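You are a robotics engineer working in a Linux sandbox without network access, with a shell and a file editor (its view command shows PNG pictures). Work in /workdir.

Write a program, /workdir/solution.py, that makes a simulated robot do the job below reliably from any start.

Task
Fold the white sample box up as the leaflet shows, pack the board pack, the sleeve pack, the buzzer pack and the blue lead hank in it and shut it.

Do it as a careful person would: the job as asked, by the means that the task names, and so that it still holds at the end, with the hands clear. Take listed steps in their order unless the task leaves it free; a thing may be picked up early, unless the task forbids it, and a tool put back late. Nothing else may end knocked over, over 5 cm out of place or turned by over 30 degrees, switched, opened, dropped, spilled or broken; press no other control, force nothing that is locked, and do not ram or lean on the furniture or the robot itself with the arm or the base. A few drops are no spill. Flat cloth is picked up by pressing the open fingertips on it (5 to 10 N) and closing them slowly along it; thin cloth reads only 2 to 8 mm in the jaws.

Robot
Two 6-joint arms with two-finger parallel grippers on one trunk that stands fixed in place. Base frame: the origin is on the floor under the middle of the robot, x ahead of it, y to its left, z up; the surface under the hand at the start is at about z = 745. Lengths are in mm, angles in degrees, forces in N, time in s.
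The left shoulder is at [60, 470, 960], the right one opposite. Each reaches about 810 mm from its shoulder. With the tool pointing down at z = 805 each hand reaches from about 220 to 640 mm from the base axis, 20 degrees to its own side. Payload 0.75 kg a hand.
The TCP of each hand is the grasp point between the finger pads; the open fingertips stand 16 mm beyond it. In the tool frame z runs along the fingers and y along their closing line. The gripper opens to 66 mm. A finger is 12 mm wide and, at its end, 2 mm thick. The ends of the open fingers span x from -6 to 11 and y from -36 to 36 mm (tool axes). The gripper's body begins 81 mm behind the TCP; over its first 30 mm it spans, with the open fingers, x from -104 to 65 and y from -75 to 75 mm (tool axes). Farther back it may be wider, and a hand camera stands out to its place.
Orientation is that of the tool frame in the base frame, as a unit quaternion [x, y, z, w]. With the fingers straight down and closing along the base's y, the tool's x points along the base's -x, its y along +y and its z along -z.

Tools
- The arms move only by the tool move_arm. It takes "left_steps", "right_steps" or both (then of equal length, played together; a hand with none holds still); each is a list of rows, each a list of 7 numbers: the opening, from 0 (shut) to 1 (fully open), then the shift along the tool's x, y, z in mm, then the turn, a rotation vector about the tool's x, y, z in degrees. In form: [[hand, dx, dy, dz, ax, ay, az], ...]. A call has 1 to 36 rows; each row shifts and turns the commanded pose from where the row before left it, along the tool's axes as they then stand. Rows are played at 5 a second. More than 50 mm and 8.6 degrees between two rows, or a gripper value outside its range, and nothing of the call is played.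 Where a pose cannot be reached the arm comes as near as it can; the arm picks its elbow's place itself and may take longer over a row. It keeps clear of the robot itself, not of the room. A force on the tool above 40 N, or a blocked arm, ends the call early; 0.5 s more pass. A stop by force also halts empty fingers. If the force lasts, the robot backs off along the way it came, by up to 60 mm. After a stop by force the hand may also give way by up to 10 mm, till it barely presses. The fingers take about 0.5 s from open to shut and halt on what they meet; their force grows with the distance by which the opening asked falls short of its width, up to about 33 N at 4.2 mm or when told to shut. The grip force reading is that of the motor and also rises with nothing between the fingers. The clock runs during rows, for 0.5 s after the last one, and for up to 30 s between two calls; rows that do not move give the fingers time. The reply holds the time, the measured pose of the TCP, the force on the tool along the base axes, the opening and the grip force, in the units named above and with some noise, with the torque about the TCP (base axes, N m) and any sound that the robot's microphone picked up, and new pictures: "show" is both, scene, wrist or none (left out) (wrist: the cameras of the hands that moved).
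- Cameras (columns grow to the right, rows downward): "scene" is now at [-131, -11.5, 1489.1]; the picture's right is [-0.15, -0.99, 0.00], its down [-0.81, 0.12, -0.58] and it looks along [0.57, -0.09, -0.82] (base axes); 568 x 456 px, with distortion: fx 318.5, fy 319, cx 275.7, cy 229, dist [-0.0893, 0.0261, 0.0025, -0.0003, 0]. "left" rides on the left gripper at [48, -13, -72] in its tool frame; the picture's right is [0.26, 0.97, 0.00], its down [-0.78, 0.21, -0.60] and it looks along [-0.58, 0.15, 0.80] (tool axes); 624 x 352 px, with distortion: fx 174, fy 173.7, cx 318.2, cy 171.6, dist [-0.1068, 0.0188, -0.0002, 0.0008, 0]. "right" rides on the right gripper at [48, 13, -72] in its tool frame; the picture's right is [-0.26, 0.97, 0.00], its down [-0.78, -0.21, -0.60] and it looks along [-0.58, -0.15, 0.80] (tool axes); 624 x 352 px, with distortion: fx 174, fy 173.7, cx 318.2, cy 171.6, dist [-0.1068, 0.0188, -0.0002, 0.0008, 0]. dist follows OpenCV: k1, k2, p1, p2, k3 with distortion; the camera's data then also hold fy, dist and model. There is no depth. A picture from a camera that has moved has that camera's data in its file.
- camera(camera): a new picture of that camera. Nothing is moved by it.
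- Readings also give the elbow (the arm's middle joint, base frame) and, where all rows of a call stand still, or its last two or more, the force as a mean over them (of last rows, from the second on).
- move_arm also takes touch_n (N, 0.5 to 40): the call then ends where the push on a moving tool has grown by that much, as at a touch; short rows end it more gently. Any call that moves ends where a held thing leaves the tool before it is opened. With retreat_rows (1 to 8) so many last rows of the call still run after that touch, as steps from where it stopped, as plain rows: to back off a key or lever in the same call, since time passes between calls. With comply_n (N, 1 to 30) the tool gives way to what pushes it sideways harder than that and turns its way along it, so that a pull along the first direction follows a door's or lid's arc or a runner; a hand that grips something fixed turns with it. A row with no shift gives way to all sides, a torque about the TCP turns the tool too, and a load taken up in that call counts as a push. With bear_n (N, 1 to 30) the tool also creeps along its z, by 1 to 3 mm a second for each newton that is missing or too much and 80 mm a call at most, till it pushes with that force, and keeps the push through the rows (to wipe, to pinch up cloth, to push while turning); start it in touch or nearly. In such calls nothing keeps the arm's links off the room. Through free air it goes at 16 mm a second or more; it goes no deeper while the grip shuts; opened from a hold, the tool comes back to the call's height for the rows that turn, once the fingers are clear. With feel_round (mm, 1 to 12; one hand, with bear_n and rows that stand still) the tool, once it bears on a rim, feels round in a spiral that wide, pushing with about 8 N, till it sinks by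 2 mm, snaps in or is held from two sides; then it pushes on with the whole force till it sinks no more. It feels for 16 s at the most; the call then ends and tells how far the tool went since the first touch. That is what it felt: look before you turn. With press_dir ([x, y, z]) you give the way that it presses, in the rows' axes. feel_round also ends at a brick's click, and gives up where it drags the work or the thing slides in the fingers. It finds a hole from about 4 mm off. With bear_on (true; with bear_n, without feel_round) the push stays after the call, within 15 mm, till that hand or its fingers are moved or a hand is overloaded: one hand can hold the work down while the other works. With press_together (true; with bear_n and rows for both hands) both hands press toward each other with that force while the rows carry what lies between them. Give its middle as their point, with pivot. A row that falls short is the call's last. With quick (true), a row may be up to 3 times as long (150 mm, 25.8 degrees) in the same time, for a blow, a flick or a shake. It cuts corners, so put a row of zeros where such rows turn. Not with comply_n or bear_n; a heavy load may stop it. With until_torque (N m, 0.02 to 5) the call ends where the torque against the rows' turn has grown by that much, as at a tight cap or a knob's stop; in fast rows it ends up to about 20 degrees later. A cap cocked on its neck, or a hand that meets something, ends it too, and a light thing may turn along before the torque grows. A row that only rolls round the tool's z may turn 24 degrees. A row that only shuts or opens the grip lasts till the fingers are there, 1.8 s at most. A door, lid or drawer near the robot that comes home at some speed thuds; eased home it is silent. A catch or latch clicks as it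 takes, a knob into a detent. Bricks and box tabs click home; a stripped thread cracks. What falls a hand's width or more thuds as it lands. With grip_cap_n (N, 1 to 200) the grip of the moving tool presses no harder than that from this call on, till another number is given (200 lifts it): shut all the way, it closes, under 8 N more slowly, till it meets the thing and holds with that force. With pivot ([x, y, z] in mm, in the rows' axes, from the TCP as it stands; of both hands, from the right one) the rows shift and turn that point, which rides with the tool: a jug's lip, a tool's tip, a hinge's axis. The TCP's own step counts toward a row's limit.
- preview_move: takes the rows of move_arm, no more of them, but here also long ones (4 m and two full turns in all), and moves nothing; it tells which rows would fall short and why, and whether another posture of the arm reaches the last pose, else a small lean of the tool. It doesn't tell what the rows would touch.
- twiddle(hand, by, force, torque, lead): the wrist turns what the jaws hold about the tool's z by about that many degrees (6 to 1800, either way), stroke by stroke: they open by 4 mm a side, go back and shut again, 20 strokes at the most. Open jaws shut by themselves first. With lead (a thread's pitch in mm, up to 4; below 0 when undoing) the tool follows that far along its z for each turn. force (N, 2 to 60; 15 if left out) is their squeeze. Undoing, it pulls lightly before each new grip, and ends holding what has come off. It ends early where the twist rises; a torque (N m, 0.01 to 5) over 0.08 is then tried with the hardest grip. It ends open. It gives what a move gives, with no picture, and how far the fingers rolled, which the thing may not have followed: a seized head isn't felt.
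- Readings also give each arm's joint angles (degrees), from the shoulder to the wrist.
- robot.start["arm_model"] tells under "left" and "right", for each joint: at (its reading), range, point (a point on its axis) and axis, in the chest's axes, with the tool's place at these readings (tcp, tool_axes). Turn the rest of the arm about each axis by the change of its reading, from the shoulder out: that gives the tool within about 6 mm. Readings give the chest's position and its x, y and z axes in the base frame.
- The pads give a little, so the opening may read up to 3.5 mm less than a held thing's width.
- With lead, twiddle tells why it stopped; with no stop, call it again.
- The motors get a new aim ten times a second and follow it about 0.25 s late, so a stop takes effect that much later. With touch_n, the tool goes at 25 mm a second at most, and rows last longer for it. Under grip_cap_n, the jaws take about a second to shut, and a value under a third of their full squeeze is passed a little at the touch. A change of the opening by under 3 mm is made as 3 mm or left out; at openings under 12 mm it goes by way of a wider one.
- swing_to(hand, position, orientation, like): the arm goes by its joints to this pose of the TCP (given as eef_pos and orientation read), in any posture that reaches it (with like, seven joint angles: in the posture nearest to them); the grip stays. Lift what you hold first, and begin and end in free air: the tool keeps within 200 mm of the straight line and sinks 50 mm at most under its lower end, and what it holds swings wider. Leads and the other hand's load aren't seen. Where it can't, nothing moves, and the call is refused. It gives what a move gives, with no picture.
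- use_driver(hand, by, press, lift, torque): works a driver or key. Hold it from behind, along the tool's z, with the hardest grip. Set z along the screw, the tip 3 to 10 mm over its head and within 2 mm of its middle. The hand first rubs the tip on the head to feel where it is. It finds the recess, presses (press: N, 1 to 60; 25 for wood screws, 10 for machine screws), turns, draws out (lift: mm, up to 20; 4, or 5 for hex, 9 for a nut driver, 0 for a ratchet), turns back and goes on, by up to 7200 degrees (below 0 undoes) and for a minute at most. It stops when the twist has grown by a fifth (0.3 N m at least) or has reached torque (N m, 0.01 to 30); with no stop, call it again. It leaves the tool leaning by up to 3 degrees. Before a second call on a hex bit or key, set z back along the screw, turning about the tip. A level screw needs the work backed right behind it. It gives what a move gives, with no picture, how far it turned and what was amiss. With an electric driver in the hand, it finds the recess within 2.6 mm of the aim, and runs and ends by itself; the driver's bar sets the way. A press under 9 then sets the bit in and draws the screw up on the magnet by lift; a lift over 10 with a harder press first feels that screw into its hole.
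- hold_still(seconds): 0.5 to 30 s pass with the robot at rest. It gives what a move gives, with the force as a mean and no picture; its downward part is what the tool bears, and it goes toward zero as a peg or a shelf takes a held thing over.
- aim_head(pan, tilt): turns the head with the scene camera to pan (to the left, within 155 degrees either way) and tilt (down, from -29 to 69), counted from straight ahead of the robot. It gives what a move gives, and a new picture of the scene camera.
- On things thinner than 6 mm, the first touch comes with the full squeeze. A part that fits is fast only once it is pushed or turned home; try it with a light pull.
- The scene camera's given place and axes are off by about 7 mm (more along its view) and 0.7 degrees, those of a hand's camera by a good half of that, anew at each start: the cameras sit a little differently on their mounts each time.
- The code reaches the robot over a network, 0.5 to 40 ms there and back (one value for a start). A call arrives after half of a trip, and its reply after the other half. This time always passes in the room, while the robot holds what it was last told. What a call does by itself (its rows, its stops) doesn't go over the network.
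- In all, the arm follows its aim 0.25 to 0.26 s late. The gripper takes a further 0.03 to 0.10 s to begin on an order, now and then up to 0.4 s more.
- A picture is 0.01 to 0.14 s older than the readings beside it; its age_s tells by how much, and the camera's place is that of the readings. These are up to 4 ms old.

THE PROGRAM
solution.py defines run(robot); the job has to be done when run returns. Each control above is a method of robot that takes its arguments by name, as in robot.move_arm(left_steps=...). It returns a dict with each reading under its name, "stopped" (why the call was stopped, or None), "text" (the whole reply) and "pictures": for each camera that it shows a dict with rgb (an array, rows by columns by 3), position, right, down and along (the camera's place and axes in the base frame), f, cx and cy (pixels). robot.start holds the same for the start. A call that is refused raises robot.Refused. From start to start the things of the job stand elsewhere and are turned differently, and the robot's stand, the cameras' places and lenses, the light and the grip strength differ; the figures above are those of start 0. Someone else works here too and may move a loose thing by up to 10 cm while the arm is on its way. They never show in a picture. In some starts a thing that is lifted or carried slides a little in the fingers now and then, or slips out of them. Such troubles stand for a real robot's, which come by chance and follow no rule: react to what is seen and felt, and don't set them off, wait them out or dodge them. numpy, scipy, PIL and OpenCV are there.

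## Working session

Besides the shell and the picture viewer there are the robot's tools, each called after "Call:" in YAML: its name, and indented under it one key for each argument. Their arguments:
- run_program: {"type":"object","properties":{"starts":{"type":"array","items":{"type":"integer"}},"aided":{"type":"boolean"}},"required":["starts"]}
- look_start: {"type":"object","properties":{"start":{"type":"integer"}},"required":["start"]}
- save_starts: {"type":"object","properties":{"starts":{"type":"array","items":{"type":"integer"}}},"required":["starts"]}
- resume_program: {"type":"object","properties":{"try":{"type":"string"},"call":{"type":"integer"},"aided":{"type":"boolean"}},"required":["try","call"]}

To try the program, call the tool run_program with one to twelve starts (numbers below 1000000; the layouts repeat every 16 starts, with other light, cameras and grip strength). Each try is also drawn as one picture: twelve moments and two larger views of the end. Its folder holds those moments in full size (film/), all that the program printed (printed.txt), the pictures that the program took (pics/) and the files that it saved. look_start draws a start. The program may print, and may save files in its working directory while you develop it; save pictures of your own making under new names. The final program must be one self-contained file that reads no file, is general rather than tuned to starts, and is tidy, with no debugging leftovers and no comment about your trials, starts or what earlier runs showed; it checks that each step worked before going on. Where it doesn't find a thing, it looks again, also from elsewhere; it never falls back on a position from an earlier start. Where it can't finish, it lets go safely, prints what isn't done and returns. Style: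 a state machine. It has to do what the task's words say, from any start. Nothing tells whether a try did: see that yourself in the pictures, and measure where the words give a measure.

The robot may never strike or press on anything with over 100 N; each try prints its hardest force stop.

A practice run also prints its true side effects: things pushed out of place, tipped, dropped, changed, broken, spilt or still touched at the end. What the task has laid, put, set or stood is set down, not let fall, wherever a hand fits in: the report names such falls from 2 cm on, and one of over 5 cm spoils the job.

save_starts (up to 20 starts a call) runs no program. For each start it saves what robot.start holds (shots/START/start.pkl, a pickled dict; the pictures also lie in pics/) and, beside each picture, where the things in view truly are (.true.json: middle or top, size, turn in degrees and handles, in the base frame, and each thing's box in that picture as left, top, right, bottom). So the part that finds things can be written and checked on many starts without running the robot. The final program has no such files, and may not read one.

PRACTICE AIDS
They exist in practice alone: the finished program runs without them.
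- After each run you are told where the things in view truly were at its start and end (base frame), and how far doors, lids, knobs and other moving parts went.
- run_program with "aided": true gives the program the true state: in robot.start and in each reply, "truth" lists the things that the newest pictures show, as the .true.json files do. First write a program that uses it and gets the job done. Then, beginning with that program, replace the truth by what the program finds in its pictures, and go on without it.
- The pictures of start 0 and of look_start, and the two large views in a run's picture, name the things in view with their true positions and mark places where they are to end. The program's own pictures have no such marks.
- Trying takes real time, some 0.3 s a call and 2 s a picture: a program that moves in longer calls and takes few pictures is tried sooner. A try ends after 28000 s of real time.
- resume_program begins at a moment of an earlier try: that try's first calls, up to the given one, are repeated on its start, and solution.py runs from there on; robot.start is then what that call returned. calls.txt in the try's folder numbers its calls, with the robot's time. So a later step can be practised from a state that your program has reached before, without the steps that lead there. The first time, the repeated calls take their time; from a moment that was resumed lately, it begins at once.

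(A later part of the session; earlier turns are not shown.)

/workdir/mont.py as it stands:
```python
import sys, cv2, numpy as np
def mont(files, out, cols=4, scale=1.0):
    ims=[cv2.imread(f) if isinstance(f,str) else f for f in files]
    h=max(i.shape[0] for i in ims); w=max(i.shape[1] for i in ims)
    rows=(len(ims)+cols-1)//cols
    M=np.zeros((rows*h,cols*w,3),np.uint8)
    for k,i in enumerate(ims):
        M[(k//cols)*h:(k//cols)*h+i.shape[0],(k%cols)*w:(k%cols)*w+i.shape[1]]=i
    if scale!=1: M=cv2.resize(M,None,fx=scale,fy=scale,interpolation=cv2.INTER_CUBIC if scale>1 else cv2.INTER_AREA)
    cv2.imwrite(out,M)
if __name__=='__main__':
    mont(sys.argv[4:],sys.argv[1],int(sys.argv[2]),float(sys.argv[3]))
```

```bash
cd /workdir && cat solution.py && ls src dev && wc -l src/* && cat dev/h.py
```

```text
import sys; sys.path.insert(0,'/workdir/dev')
from h import *
WATCH[:]=['left side','right side','front','back','lid','flap','left wing','right wing']
def run(robot): drive(robot,troubles=1)
dev:
__pycache__
arm.py
calib.py
cam.py
dryrun.py
ed.py
ev.py
exp20.py
exp23.py
exp25.py
exp31.py
exp37.py
exp38.py
fit1.py
fit2.py
fit3.py
h.py
h_old.py
kin.py
obs2.pkl
ops.py
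ov.py
plot.py
stat1.py
t1.py
t10.py
t11.py
t12.py
t13.py
t14.py
t15.py
t2.py
t3.py
t4.py
t5.py
t6.py
t7.py
t8.py
t9.py
views.pkl
vis.py

src:
a_base.py
b_model.py
c_motion.py
d_bench.py
e_job.py
head.txt
z_run.py
  117 src/a_base.py
  472 src/b_model.py
  217 src/c_motion.py
  233 src/d_bench.py
  595 src/e_job.py
    5 src/head.txt
   43 src/z_run.py
 1682 total
# dev harness: executes src/*, adds logging, checkpoints and dry runs
import sys,pickle,glob,json,os,time,traceback,types
sys.path.insert(0,'/workdir/dev'); sys.path.insert(0,'/workdir')
for _f in sorted(glob.glob('/workdir/src/*.py')):
    if not _f.endswith('z_run.py'): _src=globals().get('_src','')+open(_f).read()
_src+=open('/workdir/src/z_run.py').read()
open('/tmp/all.py','w').write(_src); exec(compile(_src,'/tmp/all.py','exec'))
from mont import mont
np.set_printoptions(precision=1,suppress=True,linewidth=220)
TN={'left side':'ls','right side':'rs','left front ear':'lfe','right front ear':'rfe','left back ear':'lbe','right back ear':'rbe','front':'fw','top':'top','inner':'in','back':'bw','lid':'lid','left wing':'lw','right wing':'rw','flap':'flap'}
def cname(k): return {'front wall':'front','wall top':'top','inner wall':'inner','back wall':'back'}.get(k,k.replace('lid wing','wing').replace('lid flap','flap'))
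LOG=[None]
def log(*a):
    if LOG[0] is None: print(*a)
    else: print(*a,file=LOG[0],flush=True)
class Spy:
    """wraps robot: counts calls, keeps the truth"""
    def __init__(s,robot): s._r=robot; s.start=robot.start; s.n=0; s.truth={}; s.Refused=robot.Refused; s.t=0; s.fresh=set(); s.took(robot.start)
    def took(s,r):
        s.last=r; s.t=r.get('time',s.t); s.fresh=set()
        for t in r.get('truth',[]) or []:
            k=cname(t['name'].replace('white sample box','').strip() or 'box'); s.truth[k]=t; s.fresh.add(k)
        if r.get('heard'): log('   HEARD',s.n,r['heard'])
        return r
    def __getattr__(s,k):
        f=getattr(s._r,k)
        def g(**a):
            r=f(**a); s.n+=1; return s.took(r)
        return g
def truebox(spy):
    G={'right side':(86.5,0),'left side':(-86.5,0),'back':(0,79),'front':(0,-79),'box':(0,0)}; T=spy.truth
    ks=[k for k in G if k in spy.fresh]
    if len(ks)<3: return None
    A=np.array([G[k] for k in ks],float); B=np.array([T[k].get('pivot',T[k]['centre'])[:2] for k in ks])
    a=(A-A.mean(0))@[1,1j]; b=(B-B.mean(0))@[1,1j]; y=np.angle((b*a.conj()).sum())
    return np.r_[B.mean(0)-rz(y)[:2,:2]@A.mean(0),y]
def overlay(b,v,x=None,sc=2,full=False):
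    x=b.x if x is None else x
    im=cv2.resize(v.rgb[...,::-1],None,fx=sc,fy=sc,interpolation=cv2.INTER_CUBIC)
    c=b.contour(v,x)
    P=lambda p:tuple(int(round(a*sc+(sc-1)/2)) for a in p)
    if full:
        for p in v.project(b.camera(v,x),b.rim(x)): cv2.circle(im,P(p),0,(255,0,0),-1)
    if len(c.pick):
        off,found=b.find_edges(v,c,2.5)
        for p,o,f,sh in zip(c.uv,off,found,c.shade): cv2.circle(im,P(p),1,((200,200,0) if sh else (0,200,0)) if f and abs(o)<1.2 else (255,0,255) if sh else (0,0,255),-1)
    return im
def loadview(f,q=None):
    c=json.load(open(f[:-3]+'json')); c['rgb']=cv2.imread(f)[...,::-1].copy(); return View(f.split('_')[-1][:-4],c,q)
def records(path):
    with open(path,'rb') as fh:
        try:
            while 1: yield pickle.load(fh)
        except EOFError: pass
def setb(b,r):
    if 'belief' in r: vars(b).update(copy.deepcopy(r['belief'])); return
    old=['box','creases','scene mount','scene glare',None,'left joints','left mount','left glare','right joints','right mount','right glare']; n=0; I=[];O=[]
    for k in old:
        m=6 if k is None else len(b.at[k])
        if k: I+=list(b.at[k]); O+=range(n,n+m)
        n+=m
    b.x[I]=r['x'][O]; b.cov[np.ix_(I,I)]=r['cov'][np.ix_(O,O)]; b.backdrop=r['backdrop']; b.calibrated=b.cov[b.at['left mount'][0],b.at['left mount'][0]]<1e-6; b.adopt(Fit(b.x,b.cov,0,0))
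    for k in CREASES:
        i=b.crease(k)
        if b.cov[i,i]>1e-7: b.creep[i]=rad(4 if 'ear' in k else 1)
        elif 'ear' in k and b.angle(k): b.creep[i]=rad(1.5)
def rundir(r): return r if os.path.isdir(r) else sorted(glob.glob(f'/workdir/runs/{r}*'))[-1]
def views(run):
    """(picture number, view, belief before it, truth) of a run"""
    d=rundir(run); out={}
    for r in records(d+'/views.pkl'):
        b=Belief(); setb(b,r); v=View(r['name'],{**r['pic'],'rgb':cv2.imdecode(r['png'],1)},r['q']); v.rec=r; out[r['n']]=(v,b,r['truth'])
    return out
PACKS={p.name:p for p in (BOARD,SLEEVE,BUZZER,HANK)}
def site():
    fr=[f for f in traceback.extract_stack() if f.filename.endswith('all.py') and f.name not in('move','play','travel','look','sight','locate','grip','wait','approach','see_front','overview','call','<listcomp>','<genexpr>','run')]
    return f'{fr[-1].name}:{fr[-1].lineno}' if fr else 'exp'
_find_pack=find_pack
def find_pack(belief,view,pack,*a,**k):
    sp=_find_pack(belief,view,pack,*a,**k); t=SPY[0].truth.get(pack.name) if SPY else None
    log(f'    {pack.name[:6]} {sp.score:.2f} at',sp.point[:2],round(deg(sp.yaw)),*(('err',(sp.point-t['centre'])[:2],round((deg(sp.yaw)-t['yaw']+90)%180-90),'tilt',t['tilt'],'z',t['centre'][2]) if t and pack.name in SPY[0].fresh else ()))
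    return sp
SPY=[]; WATCH=[]; ARGS=[]
class Dev(Job):
    def __init__(s,robot):
        super().__init__(Spy(robot)); SPY[:]=[s.robot]
    def play(s,plans,**k):
        try: super().play(plans,**k)
        finally:
            for a in plans: log(f'[{s.robot.n}] {site()} {a.hand[0]}',s.box.local(a.where(a.goal.tip)),'lag',a.lag()@s.box.axes,'o',a.opening,'F',round(norm(s.robot.last[a.hand+'_contact_force'])),s.watch())
    def watch(s):
        r=s.robot; t=truebox(r); ks=[k for k in WATCH if k in r.truth]
        return ' '.join(f"{TN[k]}{'' if k in r.fresh else '?'}={r.truth[k]['now']:.0f}" for k in ks if abs(r.truth[k]['now'])>.5)
    def look(s,name,aim=None):
        v=super().look(name,aim); r=s.robot; b=s.belief; pic={k:x for k,x in r.last['pictures'][name].items() if k!='rgb'}
        with open('views.pkl','ab') as f: pickle.dump(dict(n=r.n,name=name,pic=pic,png=cv2.imencode('.png',v.rgb)[1],q=v.q,belief=vars(b),truth={k:r.truth[k] for k in r.fresh},site=site(),args=ARGS[-1] if ARGS else None,held=bool(s.holding),all=r.truth),f)
        return v
    def report(s,tag):
        r,b=s.robot,s.belief; t=truebox(r); P=V(1,1,180/np.pi)
        log(f'[{r.n}] {site()} {tag}',b['place']*P,*(('err',(b['place']-t)*P) if t is not None else ()),
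            ' '.join(f"{TN[k]}={b.angle(k):.0f}/{r.truth[k]['now']:.0f}" for k in CREASES if k in r.truth and (abs(r.truth[k]['now']-b.angle(k))>3.5 or b.cov[b.crease(k),b.crease(k)]>rad(1.5)**2 or k in WATCH and b.angle(k))))
    def sight(s,camera,**k):
        ARGS.append(k); v=super().sight(camera,**k); ARGS.clear(); s.report(f'SEE {camera} {FITS[-1] if v else ("FAIL",TRIED[-4:])}'); return v
    def calibrate_arm(s,arm,target):
        n=len(FITS)
        try: super().calibrate_arm(arm,target)
        finally: b=s.belief; s.report(f'CAL {FITS[n:]} {deg(b[arm.hand+" joints"])} {b[arm.hand+" mount"][:3]} z {b["box"][3]:.1f} glare {b[arm.hand+" glare"]}')
    def peek(s,*cams):
        for c in cams or ('scene',): s.look(c); s.report('peek')
    def save(s,state):
        r=s.robot.hold_still(seconds=.5)
        d={k:v for k,v in vars(s).items() if k not in('note','robot','belief','arms','left','right','packed','spots','holding','load','done')}
        st=dict(state=state,key=(r['time'],*r['left_eef_pos'],*r['right_eef_pos']),belief=vars(s.belief),n=s.robot.n,truth=s.robot.truth,vars=d,
                packed={p.name:v for p,v in s.packed.items()},done=[getattr(k,'name',k) for k in s.done],spots={p.name:tuple(v) for p,v in s.spots.items()},holding={a.hand:v for a,v in s.holding.items()},
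                arms={h:dict(goal=tuple(a.goal),lean=a.lean,command=a.command,doubt=a.doubt) for h,a in s.arms.items()})
        with open('ck2.pkl','ab') as f: pickle.dump(st,f)
        log(f'== {state}: call {s.robot.n} t={r["time"]:.0f}')
    def load_(s,st):
        setb(s.belief,st); s.robot.n=st['n']; s.robot.truth={**st['truth'],**s.robot.truth}; vars(s).update(st['vars'])
        s.packed={PACKS[n]:v for n,v in st.get('packed',{}).items()}; s.done={PACKS.get(k,k) for k in st.get('done',s.done)}; s.spots={PACKS[n]:Spot(*v) for n,v in st['spots'].items()}; s.holding={s.arms[h]:v for h,v in st['holding'].items()}
        for h,a in s.arms.items():
            d=st['arms'][h]; a.goal=Step(*d['goal']); a.lean,a.command,a.doubt=d['lean'],d['command'],d['doubt']
        return st['state']
    def restore(s):
        r=s.robot.start
        if r['time']==0: return 'survey'
        key=V(r['time'],*r['left_eef_pos'],*r['right_eef_pos'])
        for f in sorted(glob.glob('/workdir/runs/*/ck2.pkl'))[::-1]:
            for st in records(f):
                d=np.abs(V(*st['key'])-key)
                if d[0]<.06 and d[1:].max()<.8: return s.load_(st)
        raise SystemExit('no checkpoint')
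FITS,TRIED=[],[]
_adopt,_fit=Belief.adopt,Belief.fit
def _a(s,f): FITS.append((f.good,f.bad)); _adopt(s,f)
def _f(s,*a,**k): f=_fit(s,*a,**k); TRIED.append((f.good,f.bad)); return f
Belief.adopt,Belief.fit=_a,_f
def drive(robot,stop='finished',first=None,troubles=2,cls=None):
    LOG[0]=open('log.txt','w'); j=(cls or Dev)(robot); state=j.restore(); state=first or state; t0=time.time(); n=[0]
    def note(state,e):
        m=f'TROUBLE in {state} call {j.robot.n}: {e} '+str([t.lineno for t in traceback.extract_tb(e.__traceback__) if t.filename.endswith('all.py')][1:]); log(m); print(m); n[0]+=1
        j.peek('scene','left','right')
    j.note=note
    while state not in (stop,'finished') and j.tries[state]<MOST_TRIES and n[0]<=troubles:
        try: state=j.step(state)
        except Exception: log(traceback.format_exc()); print(traceback.format_exc(-2)); break
        j.save(state)
    print('ended at',state,'t',round(j.robot.t),'calls',j.robot.n,'real',round(time.time()-t0))
    return j
```

```bash
cd /workdir && cat src/head.txt src/a_base.py src/b_model.py
```

```text
"""Fold the sample box as its leaflet shows, pack the four packs in it and shut it.

The job is a state machine (class Job). The box is modelled as hinged panels, whose outline is fitted to the
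pictures; the same fit calibrates the arms and cameras at the start.
"""
import contextlib
import copy
from collections import Counter, namedtuple

import numpy as np
import cv2
from scipy.ndimage import map_coordinates
from scipy.spatial.transform import Rotation

rad, deg, norm = np.radians, np.degrees, np.linalg.norm
TABLE = 745.0


class Trouble(Exception):
    """A step did not come off."""


# ---------------------------------------------------------------- geometry

def V(*a):
    return np.array(a, float)


EX, EY, EZ = np.eye(3)


def unit(v):
    return np.asarray(v, float) / norm(v)


def turn(v):
    """Rotation matrix of a rotation vector."""
    return cv2.Rodrigues(np.asarray(v, float))[0]


def rotvec(R):
    return Rotation.from_matrix(R).as_rotvec()


def ry(a):
    c, s = np.cos(a), np.sin(a)
    return np.array([[c, 0, s], [0, 1, 0], [-s, 0, c]])


def rz(a):
    c, s = np.cos(a), np.sin(a)
    return np.array([[c, -s, 0], [s, c, 0], [0, 0, 1]])


def wrap(a):
    return (a + np.pi) % (2 * np.pi) - np.pi


def tool(z, x=None, y=None):
    """Tool axes with the fingers along z and the x or y axis as near as may be to the one given."""
    z = unit(z)
    x = unit(np.cross(y, z)) if x is None else unit(V(*x) - z * (z @ x))
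    return np.c_[x, np.cross(z, x), z]


DOWN = tool(-EZ, x=-EX)

# ---------------------------------------------------------------- arm kinematics

SIDE = {'left': 1, 'right': -1}
UPPER, CRANK, FORE, HAND = np.hypot(300, 60), np.arctan2(60, 300), 300.0, 199.7
LOW = rad([-173, -102, 6, -172, -103, -172])
HIGH = rad([173, 68, 170, 172, 124, 172])


def shoulder(hand):
    return V(60, 470 * SIDE[hand], 960)


def chain(hand, q):
    """TCP, tool axes, and a point and the direction of each joint's axis."""
    s, o = SIDE[hand], shoulder(hand)
    R0 = rz(-s * q[0])
    elbow = o + (R0 @ ry(q[1] + CRANK))[:, 2] * UPPER
    R1 = R0 @ ry(q[1] + q[2])
    wrist = elbow + R1[:, 2] * FORE
    R2 = R1 @ rz(-s * q[3])
    R = R2 @ ry(q[4]) @ rz(-s * q[5])
    points = np.array([o, o, elbow, wrist, wrist, wrist])
    axes = np.array([-s * EZ, R0[:, 1], R0[:, 1], -s * R1[:, 2], R2[:, 1], -s * R[:, 2]])
    return wrist + R[:, 2] * HAND, R, points, axes


def forward(hand, q):
    return chain(hand, q)[:2]


def inverse(hand, p, R, near=None):
    """The joint angles for a pose (nearest to `near`, else with the wrist bent down), or None if it is too far off."""
    s = SIDE[hand]
    w = p - R[:, 2] * HAND - shoulder(hand)
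    r = np.hypot(w[0], w[1])
    d = np.hypot(r, w[2])
    if not 50 < d < UPPER + FORE - 0.5:
        return None
    az, slope = np.arctan2(w[1], w[0]), np.arctan2(r, w[2])
    q1 = slope - np.arccos((UPPER ** 2 + d * d - FORE ** 2) / (2 * UPPER * d)) - CRANK
    q2 = slope + np.arccos((FORE ** 2 + d * d - UPPER ** 2) / (2 * FORE * d)) - q1
    M = (rz(az) @ ry(q1 + q2)).T @ R
    q4 = np.arccos(np.clip(M[2, 2], -1, 1))
    q3, q5 = np.arctan2(M[1, 2], M[0, 2]), np.arctan2(M[2, 1], -M[2, 0])
    both = [V(-s * az, q1, q2, wrap(-s * q3 + k * np.pi), (1 - 2 * k) * q4, wrap(-s * q5 + k * np.pi))
            for k in (0, 1)]
    return both[0] if near is None else min(both, key=lambda q: np.abs(q - near).sum())


def read_joints(reply, hand):
    q = rad(np.delete(np.array(reply[hand + '_joint angles'], float), 2))
    R = Rotation.from_quat(reply[hand + '_orientation']).as_matrix()
    finer = inverse(hand, V(*reply[hand + '_eef_pos']), R, q)
    return finer if finer is not None and np.abs(finer - q).max() < rad(0.3) else q


# ---------------------------------------------------------------- the box

CARD = 3.0


def both_halves(half):
    half = np.array(half, float)
    return np.r_[half, half[::-1] * [-1, 1]]


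def make_panels():
    """name: (parent, point of the crease, its axis, outline), on the flat blank.

    The blank's origin is the middle of its floor, its x points to the right side, its y to the lid.
    """
    panels = {
        'floor': (None, None, None, both_halves([(86.5, -79), (86.5, 79)])),
        'front': ('floor', (0, -79), -EX, both_halves([(86.7, -130.2), (86.7, -79)])),
        'top': ('front', (0, -130.2), -EX, both_halves([(84.2, -136.9), (84.2, -130.2)])),
        'inner': ('top', (0, -136.9), -EX, both_halves(
            [(30, -187.5), (31, -190.5), (64, -190.5), (65, -187.5), (81.5, -187.5), (84.2, -136.9)])),
        'back': ('floor', (0, 79), EX, both_halves([(86.7, 79), (86.7, 130.2)])),
        'lid': ('back', (0, 130.2), EX, both_halves([(82, 130.2), (82, 278.2)])),
        'flap': ('lid', (0, 278.2), EX, both_halves([(77, 278.2), (66, 320.4)])),
    }
    side = np.array([(86.5, -75.8), (138, -75.8), (138, 75.8), (86.5, 75.8)])
    wing = np.array([(82, 136.3), (91, 138.3), (99, 143.4), (107, 152), (116, 165.5), (125, 183), (125, 254.8),
                     (82, 271.5)])
    for s, name in ((1, 'right'), (-1, 'left')):
        panels[name + ' side'] = ('floor', (86.5 * s, 0), -s * EY, (side * [s, 1])[::s])
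        for e, end, far in ((1, 'back', 134.3), (-1, 'front', 136.6)):
            ear = np.array([(90, 75.8), (136, 75.8), (136, far - 20.3), (126, far), (90, far)])
            panels[f'{name} {end} ear'] = (name + ' side', (0, 75.8 * e), e * EX, (ear * [s, e])[::s * e])
        panels[name + ' wing'] = ('lid', (82 * s, 0), -s * EY, (wing * [s, 1])[::s])
    return panels


PANELS = make_panels()
NUMBER = {name: k for k, name in enumerate(PANELS)}
CREASES = list(PANELS)[1:]


def outline_points(step=4.0):
    """Points along all panels' outlines: panel number, place, and the way the outline runs there."""
    rows = []
    for k, panel in enumerate(PANELS.values()):
        for a, b in zip(panel[3], np.roll(panel[3], -1, 0)):
            n = max(1, int(norm(b - a) / step))
            rows += [(k, *(a + (b - a) * (i + 0.5) / n), *unit(b - a), norm(b - a)) for i in range(n)]
    rows = np.array(rows)
    zero = np.zeros(len(rows))
    return rows[:, 0].astype(int), np.c_[rows[:, 1:3], zero], np.c_[rows[:, 3:5], zero], rows[:, 5] > 6


def blank_map():
    """The flat blank in cells of half a millimetre, each with its panel's number or -1."""
    cells = np.full((1100, 600), -1, np.int16)
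    for k, panel in enumerate(PANELS.values()):
        cv2.fillPoly(cells, [np.round(2 * (panel[3] + BLANK_ORIGIN)).astype(np.int32)], k)
    return cells


RIM_PANEL, RIM, RIM_WAY, RIM_LONG = outline_points()
BLANK_ORIGIN = V(150, 200)
BLANK = blank_map()


def panel_frames(place, angles):
    """For each panel the R and t that take its middle plane from the flat blank into the base frame."""
    R, t = [turn(V(place[4], place[5], 0)) @ rz(place[2])], [V(place[0], place[1], TABLE + CARD / 2 + place[3])]
    for name, angle in zip(CREASES, angles):
        parent, point, axis, _ = PANELS[name]
        k, Q, c = NUMBER[parent], turn(axis * angle), V(*point, 0)
        R.append(R[k] @ Q)
        t.append(t[k] + R[k] @ (c - Q @ c))
    return np.array(R), np.array(t)


def first_hit(R, t, eye, rays):
    """The number of the panel that each ray from an eye meets first, or -1."""
    start, way = np.einsum('kj,kji->ki', eye - t, R)[:, None], rays @ R
    depth = (np.sign(start[..., 2]) * CARD / 2 - start[..., 2]) / (way[..., 2] + 1e-12)
    cell = 2 * (start[..., :2] + depth[..., None] * way[..., :2] + BLANK_ORIGIN)
    u, v = np.moveaxis(np.round(cell.clip(0, (599, 1099))).astype(int), -1, 0)
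    hit = (BLANK[v, u] == np.arange(len(R))[:, None]) & (depth > 0)
    return np.where(hit.any(0), np.where(hit, depth, np.inf).argmin(0), -1)


# ---------------------------------------------------------------- pictures

def grid(low, high, cell, height=0.0):
    xs, ys = np.arange(low[0], high[0], cell), np.arange(low[1], high[1], cell)
    return np.stack(np.meshgrid(xs, ys, [TABLE + height], indexing='ij'), -1)[:, :, 0]


def cast(eye, points, height=0.0):
    """Where the lines from an eye through points meet a level plane."""
    d = points - eye
    return (eye + d * (TABLE + height - eye[2]) / np.minimum(d[:, 2:], -10))[:, :2]


class View:
    """A picture, with the camera's pose as the robot reads it. Colours are relative to the table's."""

    def __init__(self, name, picture, q=None):
        self.name, self.q = name, q
        self.rgb = np.asarray(picture['rgb'])
        self.height, self.width = self.rgb.shape[:2]
        self.place = V(*picture['position'])
        u, _, vt = np.linalg.svd(np.c_[picture['right'], picture['down'], picture['along']])
        self.axes = u @ vt
        self.focal = V(picture['f'], picture.get('fy', picture['f']))
        self.centre = V(picture['cx'], picture['cy'])
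        self.dist = V(*picture.get('dist', np.zeros(5)))
        self.image = cv2.GaussianBlur(self.rgb.astype(np.float32), (0, 0), 0.7)
        c = self.sample((self.place, self.axes), grid((280, -300), (560, 560), 8)).reshape(-1, 3)
        brown = c[(tint(c) < -0.22) & (c[:, 1] > 50)]
        self.image /= np.median(brown, 0) if len(brown) > 30 else V(160, 130, 95)

    def project(self, pose, points):
        c = (points - pose[0]) @ pose[1]
        z = np.maximum(c[..., 2], 0.3 * np.hypot(c[..., 0], c[..., 1]) + 1e-6)
        x, y = c[..., 0] / z, c[..., 1] / z
        k1, k2, p1, p2, k3 = self.dist
        r2 = x * x + y * y
        g = 1 + r2 * (k1 + r2 * (k2 + r2 * k3))
        u = x * g + 2 * p1 * x * y + p2 * (r2 + 2 * x * x)
        v = y * g + p1 * (r2 + 2 * y * y) + 2 * p2 * x * y
        return np.stack([u, v], -1) * self.focal + self.centre

    def sees(self, pose, points):
        uv, d = self.project(pose, points), points - pose[0]
        return ((uv > 3).all(-1) & (uv < [self.width - 4, self.height - 4]).all(-1)
                & (d @ pose[1][:, 2] > 0.42 * norm(d, axis=-1)))

    def colours(self, uv):
        return np.stack([map_coordinates(self.image[..., k], [uv[..., 1], uv[..., 0]], order=1, mode='nearest')
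                         for k in range(3)], -1)

    def sample(self, pose, points):
        """The colours at points in space; black where they are out of view."""
        return self.colours(self.project(pose, points)) * self.sees(pose, points)[..., None]


def ramp(value, start, full):
    return np.clip((value - start) / (full - start), 0, 1).astype(np.float32)


def tint(c):
    return np.log((c[..., 2] + 0.05) / (c[..., 0] + 0.05))


def whiteness(c):
    return c[..., 2] - 0.8 * c[..., 0]


def is_table(c):
    return (np.abs(tint(c)) < 0.18) & (c[..., 1] > 0.45) & (c[..., 0] < 1.18 * c[..., 1])


def is_card(c):
    return (tint(c) > 0.2) & (c[..., 1] > 0.9)


def correlate(image, kernel):
    return cv2.filter2D(image, -1, kernel.astype(np.float32), borderType=cv2.BORDER_CONSTANT)


# ---------------------------------------------------------------- what is known of arms, cameras and box

CAMERAS = 'scene', 'left', 'right'

# A normal points from light to dark, and is a pixel long or a millimetre, whichever is more.
Contour = namedtuple('Contour', 'pick face uv normal shade')


class Fit(namedtuple('Fit', 'x cov good bad')):
    """A belief after a view, and how many points of the box's outline bear it out or belie it."""

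    @property
    def merit(self):
        return self.good - 1.5 * self.bad

    @property
    def sound(self):
        return self.good >= 30 and self.bad < 0.3 * self.good


class Belief:
    """A Gaussian over the joints' reading errors, the cameras' mounts, the box's place and its creases.

    It is refined by fitting the box's outline to pictures.
    """

    def __init__(self):
        spreads = {'box': [30, 30, rad(10), 0.3, 1e-4, 1e-4], 'creases': [1e-4] * len(CREASES),
                   'scene mount': [6] * 3 + [rad(0.7)] * 3}
        for hand in SIDE:
            spreads[hand + ' joints'] = rad([1, 0.6, 0.6, 3, 1.5, 2])
            spreads[hand + ' mount'] = [3.5] * 3 + [rad(0.35)] * 3
        for camera in CAMERAS:
            spreads[camera + ' glare'] = [0.3]
            spreads[camera + ' jitter'] = V(0.4, 0.4, 0.4, *rad([0.1] * 3))
        self.at, n = {}, 0
        for key, s in spreads.items():
            self.at[key] = np.arange(n, n + len(s))
            n += len(s)
        self.at['place'] = self.at['box'][:3]
        self.spreads, self.backdrop = spreads, (-1e6, 1e6)
        self.x, self.creep, self.cov = np.zeros(n), np.zeros(n), np.zeros((n, n))
        self.forget()

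    def __getitem__(self, key):
        return self.x[self.at[key]]

    def suppose(self, index, value, spread):
        """Forget some entries and start them anew."""
        self.x[index] = value
        self.cov[index, :] = self.cov[:, index] = 0
        self.cov[index, index] = np.square(spread)

    def forget(self):
        """Start anew, with no more than a rough idea of where the flat blank lies."""
        self.calibrated = False
        for key, spread in self.spreads.items():
            self.suppose(self.at[key], self[key] if key == 'box' else 0, spread)

    def loosen(self, mm):
        """Allow for the box having moved by about this much, and for its free creases having crept."""
        self.creep[self.at['place']] = mm, mm, mm / 150
        self.cov += np.diag(self.creep ** 2)

    def freeze(self):
        """Take the arms' and cameras' errors as known. What is left of them is put down to each picture's jitter."""
        self.calibrated = True
        for key in self.at:
            if key.endswith(('joints', 'mount')):
                self.suppose(self.at[key], self[key], 1e-4)

    def crease(self, name):
        return self.at['creases'][CREASES.index(name)]

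    def angle(self, name):
        return deg(self.x[self.crease(name)])

    def bend(self, name, angle, spread=0.005):
        self.suppose(self.crease(name), rad(angle), rad(spread))
        self.creep[self.crease(name)] = rad(spread) / 3

    def bent(self, angles):
        """A guess with other angles at some creases."""
        x = self.x.copy()
        for name, angle in angles.items():
            x[self.crease(name)] = rad(angle)
        return x

    def frames(self, x=None):
        x = self.x if x is None else x
        return panel_frames(x[self.at['box']], x[self.at['creases']])

    def camera(self, view, x=None):
        """Where a view's camera truly was."""
        x = self.x if x is None else x
        p, R = view.place, view.axes
        if view.q is not None:
            p0, R0 = forward(view.name, view.q)
            p1, R1 = forward(view.name, view.q + x[self.at[view.name + ' joints']])
            p, R = p1 + R1 @ R0.T @ (p - p0), R1 @ R0.T @ R
        m = x[self.at[view.name + ' mount']] + x[self.at[view.name + ' jitter']]
        return p + R @ m[:3], R @ turn(m[3:])

    def rim(self, x=None, pick=slice(None), face=1):
        """Outline points on the panels' inner (1) or outer (-1) face."""
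        (R, t), k = self.frames(x), RIM_PANEL[pick]
        return np.einsum('nij,nj->ni', R[k], RIM[pick] + np.multiply.outer(face, EZ * CARD / 2)) + t[k]

    @staticmethod
    def fill(outlines, shape):
        mask = np.zeros(shape, np.uint8)
        for k in range(len(PANELS)):
            cv2.fillPoly(mask, [np.round(outlines[RIM_PANEL == k].clip(-3000, 3000) * 8).astype(np.int32)], 1, shift=3)
        return cv2.morphologyEx(mask, cv2.MORPH_CLOSE, np.ones((5, 5), np.uint8))

    def shadow(self, view, height=0.0):
        """The box's outlines, cast from a view's camera on a level plane."""
        return cast(self.camera(view)[0], self.rim(), height)

    def cover(self, view, points, margin):
        """Where on a level grid of points the box shows in a view."""
        cell = points[1, 0, 0] - points[0, 0, 0]
        outlines = (self.shadow(view, points[0, 0, 2] - TABLE) - points[0, 0, :2]) / cell
        size = int(margin / cell) * 2 + 1
        return cv2.dilate(self.fill(outlines[:, ::-1], points.shape[:2]), np.ones((size, size), np.uint8))

    def contour(self, view, x):
        """The outline points at which a view should show lit card beside the table or a shaded wall."""
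        pose, (R, t) = self.camera(view, x), self.frames(x)
        faces = np.sign(np.einsum('ki,ki->k', R[:, :, 2], pose[0] - t))
        lit = np.append((faces > 0) | (faces * R[:, 2, 2] > 0.35), False)
        face = faces[RIM_PANEL]
        points = self.rim(x, face=face)
        pick = np.flatnonzero(RIM_LONG & view.sees(pose, points))
        face, points, k = face[pick], points[pick], RIM_PANEL[pick]
        rays, way = points - pose[0], np.einsum('nij,nj->ni', R[k], RIM_WAY[pick])
        out = np.cross(rays, way) * face[:, None]
        pixel = rays @ pose[1][:, 2] / view.focal[0]
        out *= (np.maximum(pixel, 1) / (norm(out, axis=1) + 1e-9))[:, None]
        own, inner, near, far = (first_hit(R, t, pose[0], rays + steps * out) for steps in (-0.7, -2.5, 2.5, 5))
        behind, open_air = cast(pose[0], points)[:, 0], (near < 0) & (far < 0)
        keep = ((own == k) & (lit[inner] == lit[k]) & (lit[near] != lit[k]) & (lit[far] != lit[k])
                & (~open_air | (behind < self.backdrop[1])))
        cut_shows = (np.cross(way, R[k, :, 2]) * rays).sum(1) < 0
        face = np.where(~lit[k] & cut_shows, -face, face)[keep]
        points = self.rim(x, pick[keep], face)
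        uv = view.project(pose, points)
        along = view.project(pose, points + 0.5 * way[keep]) - uv
        length = (faces * np.where(lit[:-1], 1, -1))[k[keep]] / np.minimum(pixel[keep], 1)
        normal = np.c_[-along[:, 1], along[:, 0]] * (length / (norm(along, axis=1) + 1e-9))[:, None]
        return Contour(pick[keep], face, uv, normal, (~open_air | (behind < self.backdrop[0]))[keep])

    def slopes(self, view, x, free, contour):
        """How far each contour point moves along its normal with each free entry."""
        def pixels(y):
            uv = view.project(self.camera(view, y), self.rim(y, contour.pick, contour.face))
            return (uv * contour.normal).sum(1) / (contour.normal ** 2).sum(1) + y[self.at[view.name + ' glare'][0]]
        base, J = pixels(x), np.zeros((len(contour.pick), len(x)))
        for i in free:
            y = x.copy()
            y[i] += 1e-4
            J[:, i] = (pixels(y) - base) / 1e-4
        return J

    @staticmethod
    def find_edges(view, contour, reach):
        """Along each normal, how far off the step from lit card to table or shade lies, and whether there is one."""
        s = np.arange(-reach - 3.5, reach + 3.6, 0.5)
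        c = view.colours(contour.uv[:, None] + s[None, :, None] * contour.normal[:, None])
        step = whiteness(c[:, 5:-9]) - whiteness(c[:, 9:-5])
        inside, outside = c[:, :-14], c[:, 14:]
        browner = (tint(outside) < np.minimum(0.3, tint(inside) - 0.15)) & (outside[..., 1] > 0.12)
        greyer = contour.shade[:, None] & (outside[..., 1] > 0.65) & (outside[..., 1] < 0.8 * inside[..., 1])
        fits = (browner | greyer) & (tint(inside) > 0.1) & (inside[..., 1] > 0.6)
        score = step * fits / (1 + (s[7:-7] / (reach + 1)) ** 2)
        i, k = np.arange(len(c)), score.argmax(1).clip(1, step.shape[1] - 2)
        a, b, d = step[i, k - 1], step[i, k], step[i, k + 1]
        found = (score[i, k] > 0.06) & (b >= a) & (b >= d)
        return s[k + 7] + 0.25 * (a - d) / np.minimum(a - 2 * b + d, -1e-9), found

    def fit(self, view, guess=None, reaches=(16, 16, 8, 8, 4, 4, 2.5, 2.5)):
        """The belief after a view, starting from its own mean or from another guess."""
        x = mean = self.x if guess is None else guess
        fit = Fit(x, self.cov, 0, 0)
        keys = ['box', 'creases'] + [k for k in self.at if k.startswith(view.name)]
        free = [i for k in keys for i in self.at[k] if self.cov[i, i] > 1e-7]
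        prior = np.linalg.inv(self.cov)
        for reach in reaches:
            contour = self.contour(view, x)
            if len(contour.pick) < 5:
                break
            off, found = self.find_edges(view, contour, reach)
            off = off - x[self.at[view.name + ' glare'][0]]
            J = self.slopes(view, x, free, contour)
            scale, dx = max(0.5, reach / 5), np.zeros(len(x))
            for _ in range(5):
                w = found / (1 + ((off - J @ dx) / scale) ** 2) ** (2 if reach < 5 else 1) / (2 * scale) ** 2
                cov = np.linalg.inv(prior + J.T @ (J * w[:, None]))
                dx = cov @ (J.T @ (w * off) + prior @ (mean - x))
            x = x + dx
            good = found & (np.abs(off - J @ dx) < 1.2)
            inside, outside = (view.colours(contour.uv + steps * contour.normal) for steps in (-2, 3))
            bad = (is_table(inside) | is_card(outside)) & ~contour.shade
            fit = Fit(x, cov, int(good.sum()), int((bad & ~good).sum()))
        return fit

    def best_fit(self, view, guesses):
        """The best of the fits from several guesses at the creases; the first stands unless another is clearly better."""
        fits = [self.fit(view, self.bent(guess)) for guess in guesses]
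        return max(fits, key=lambda fit: fit.merit + 12 * (fit is fits[0]))

    def search(self, view, turns, cell=4.0):
        """The box's place, turned by one of `turns`, where the view shows its shape best."""
        points = grid((150, -400), (720, 720), cell)
        c = view.sample(self.camera(view), points)
        white = ramp(whiteness(c), 0.3, 0.6) * (c[..., 1] > 0.8) - is_table(c)
        outlines, half, best = self.shadow(view) - self['place'][:2], int(380 / cell), (-np.inf,)
        for angle in turns:
            inside = self.fill((outlines @ rz(angle)[:2, :2].T / cell + half)[:, ::-1], (2 * half + 1,) * 2)
            band = np.ones((11, 11), np.uint8)
            score = correlate(white, 2.0 * inside - cv2.dilate(inside, band) - 0.8 * cv2.erode(inside, band))
            best = max(best, (score.max(), *points.reshape(-1, 3)[score.argmax(), :2], angle))
        return V(best[1], best[2], wrap(self['place'][2] + best[3]))

    def adopt(self, fit):
        self.x, self.cov = fit.x.copy(), (fit.cov + fit.cov.T) / 2
        for camera in CAMERAS:
            key = camera + ' jitter'
            self.suppose(self.at[key], 0, self.spreads[key] * (2.5 if self.calibrated and camera in SIDE else 1))


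# ---------------------------------------------------------------- the table and the packs

Pack = namedtuple('Pack', 'name length width height colour labelled')
Spot = namedtuple('Spot', 'point yaw score')


def pinkness(c):
    r, g, b = np.moveaxis(np.log(c + 0.05), -1, 0)
    return ramp(r + 0.7 * b - 1.7 * g, 0.08, 0.3) * ramp(b - g, -0.1, 0.1)


def blackness(c):
    return ramp(c[..., 0], 0.8, 0.45) * ramp(tint(c), 0.05, 0.2)


def orangeness(c):
    return ramp(tint(c), -0.12, -0.45)


def blueness(c):
    return ramp(tint(c), 0.15, 0.9) * ramp(c[..., 0], 1.15, 0.8) * ramp(c[..., 2], 0.45, 0.8)


BOARD = Pack('board pack', 66, 42, 20, pinkness, True)
SLEEVE = Pack('sleeve pack', 56, 40, 18, blackness, True)
BUZZER = Pack('buzzer pack', 58, 36, 18, orangeness, True)
HANK = Pack('blue lead hank', 66, 36, 20, blueness, False)


def find_pack(belief, view, pack, low, high, cell, base=0.0, taken=()):
    """Where a pack that stands at height `base` shows best between two corners, away from points that are `taken`."""
    height = base + pack.height * (1 if pack.labelled else 0.7)
    points = grid(V(*low) - 50, V(*high) + 50, cell, height)
    c = view.sample(belief.camera(view), points)
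    colour = pack.colour(c)
    face = ramp(c[..., 1], 1.05, 1.45) if pack.labelled else colour
    allowed = (points[..., :2] >= low).all(-1) & (points[..., :2] <= high).all(-1)
    for point in taken:
        allowed &= norm(points[..., :2] - point[:2], axis=-1) > 33
    if not base:
        allowed &= belief.cover(view, points, 10) == 0
    reach = np.arange(-int(52 / cell), int(52 / cell) + 1) * cell
    x, y = np.meshgrid(reach, reach, indexing='ij')
    yaws, shapes, rims = rad(np.arange(0, 180, 3 * cell)), [], []
    for yaw in yaws:
        out = np.maximum(np.abs(x * np.cos(yaw) + y * np.sin(yaw)) - pack.length / 2,
                         np.abs(y * np.cos(yaw) - x * np.sin(yaw)) - pack.width / 2)
        inner = ramp(out, cell / 2 - 2.5, -cell / 2 - 2.5)
        near, far = (ramp(out, end + cell / 2, end - cell / 2) - inner for end in (2, 8))
        inner, near, far = (k / k.sum() for k in (inner, near, far))
        shapes.append(correlate(face, inner - (near if pack.labelled else far)))
        rims.append(correlate(colour, far - inner) if pack.labelled else np.ones_like(colour))
    best, shape = np.argmax(shapes, 0), np.max(shapes, 0)
    peaks = shape == cv2.dilate(shape, np.ones((int(15 / cell) * 2 + 1,) * 2, np.uint8))
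    score = shape * ramp(np.take_along_axis(np.array(rims), best[None], 0)[0], 0, 0.2) ** 0.5 * peaks * allowed
    k = np.unravel_index(score.argmax(), score.shape)
    return Spot(V(*points[k][:2], TABLE + base), yaws[best[k]], float(score[k]))


def find_table(belief, view, cell=4.0):
    """The table's near edge and right edge, and the foot of what stands behind the blank."""
    points = grid((150, -600), (850, 560), cell)
    card = belief.cover(view, points, 8)
    top = is_table(view.sample(belief.camera(view), points)) | card
    _, parts = cv2.connectedComponents(cv2.morphologyEx(top, cv2.MORPH_OPEN, np.ones((3, 3), np.uint8)))
    top = parts == np.bincount(parts[card > 0]).argmax()
    x, y = np.where(top, points[..., 0], np.nan), np.where(top, points[..., 1], np.nan)
    xs, ys = points[:, 0, 0], points[0, :, 1]
    near = np.median(np.fmin.reduce(x[:, (ys > -250) & (ys < 300)], 0, initial=xs[-1]))
    right = np.median(np.fmin.reduce(y[(xs > near + 20) & (xs < near + 250)], 1, initial=0))
    foot = np.percentile(np.fmax.reduce(x[:, (ys > 0) & (ys < 450)], 0, initial=xs[0]), 20)
    return near, right, foot
```

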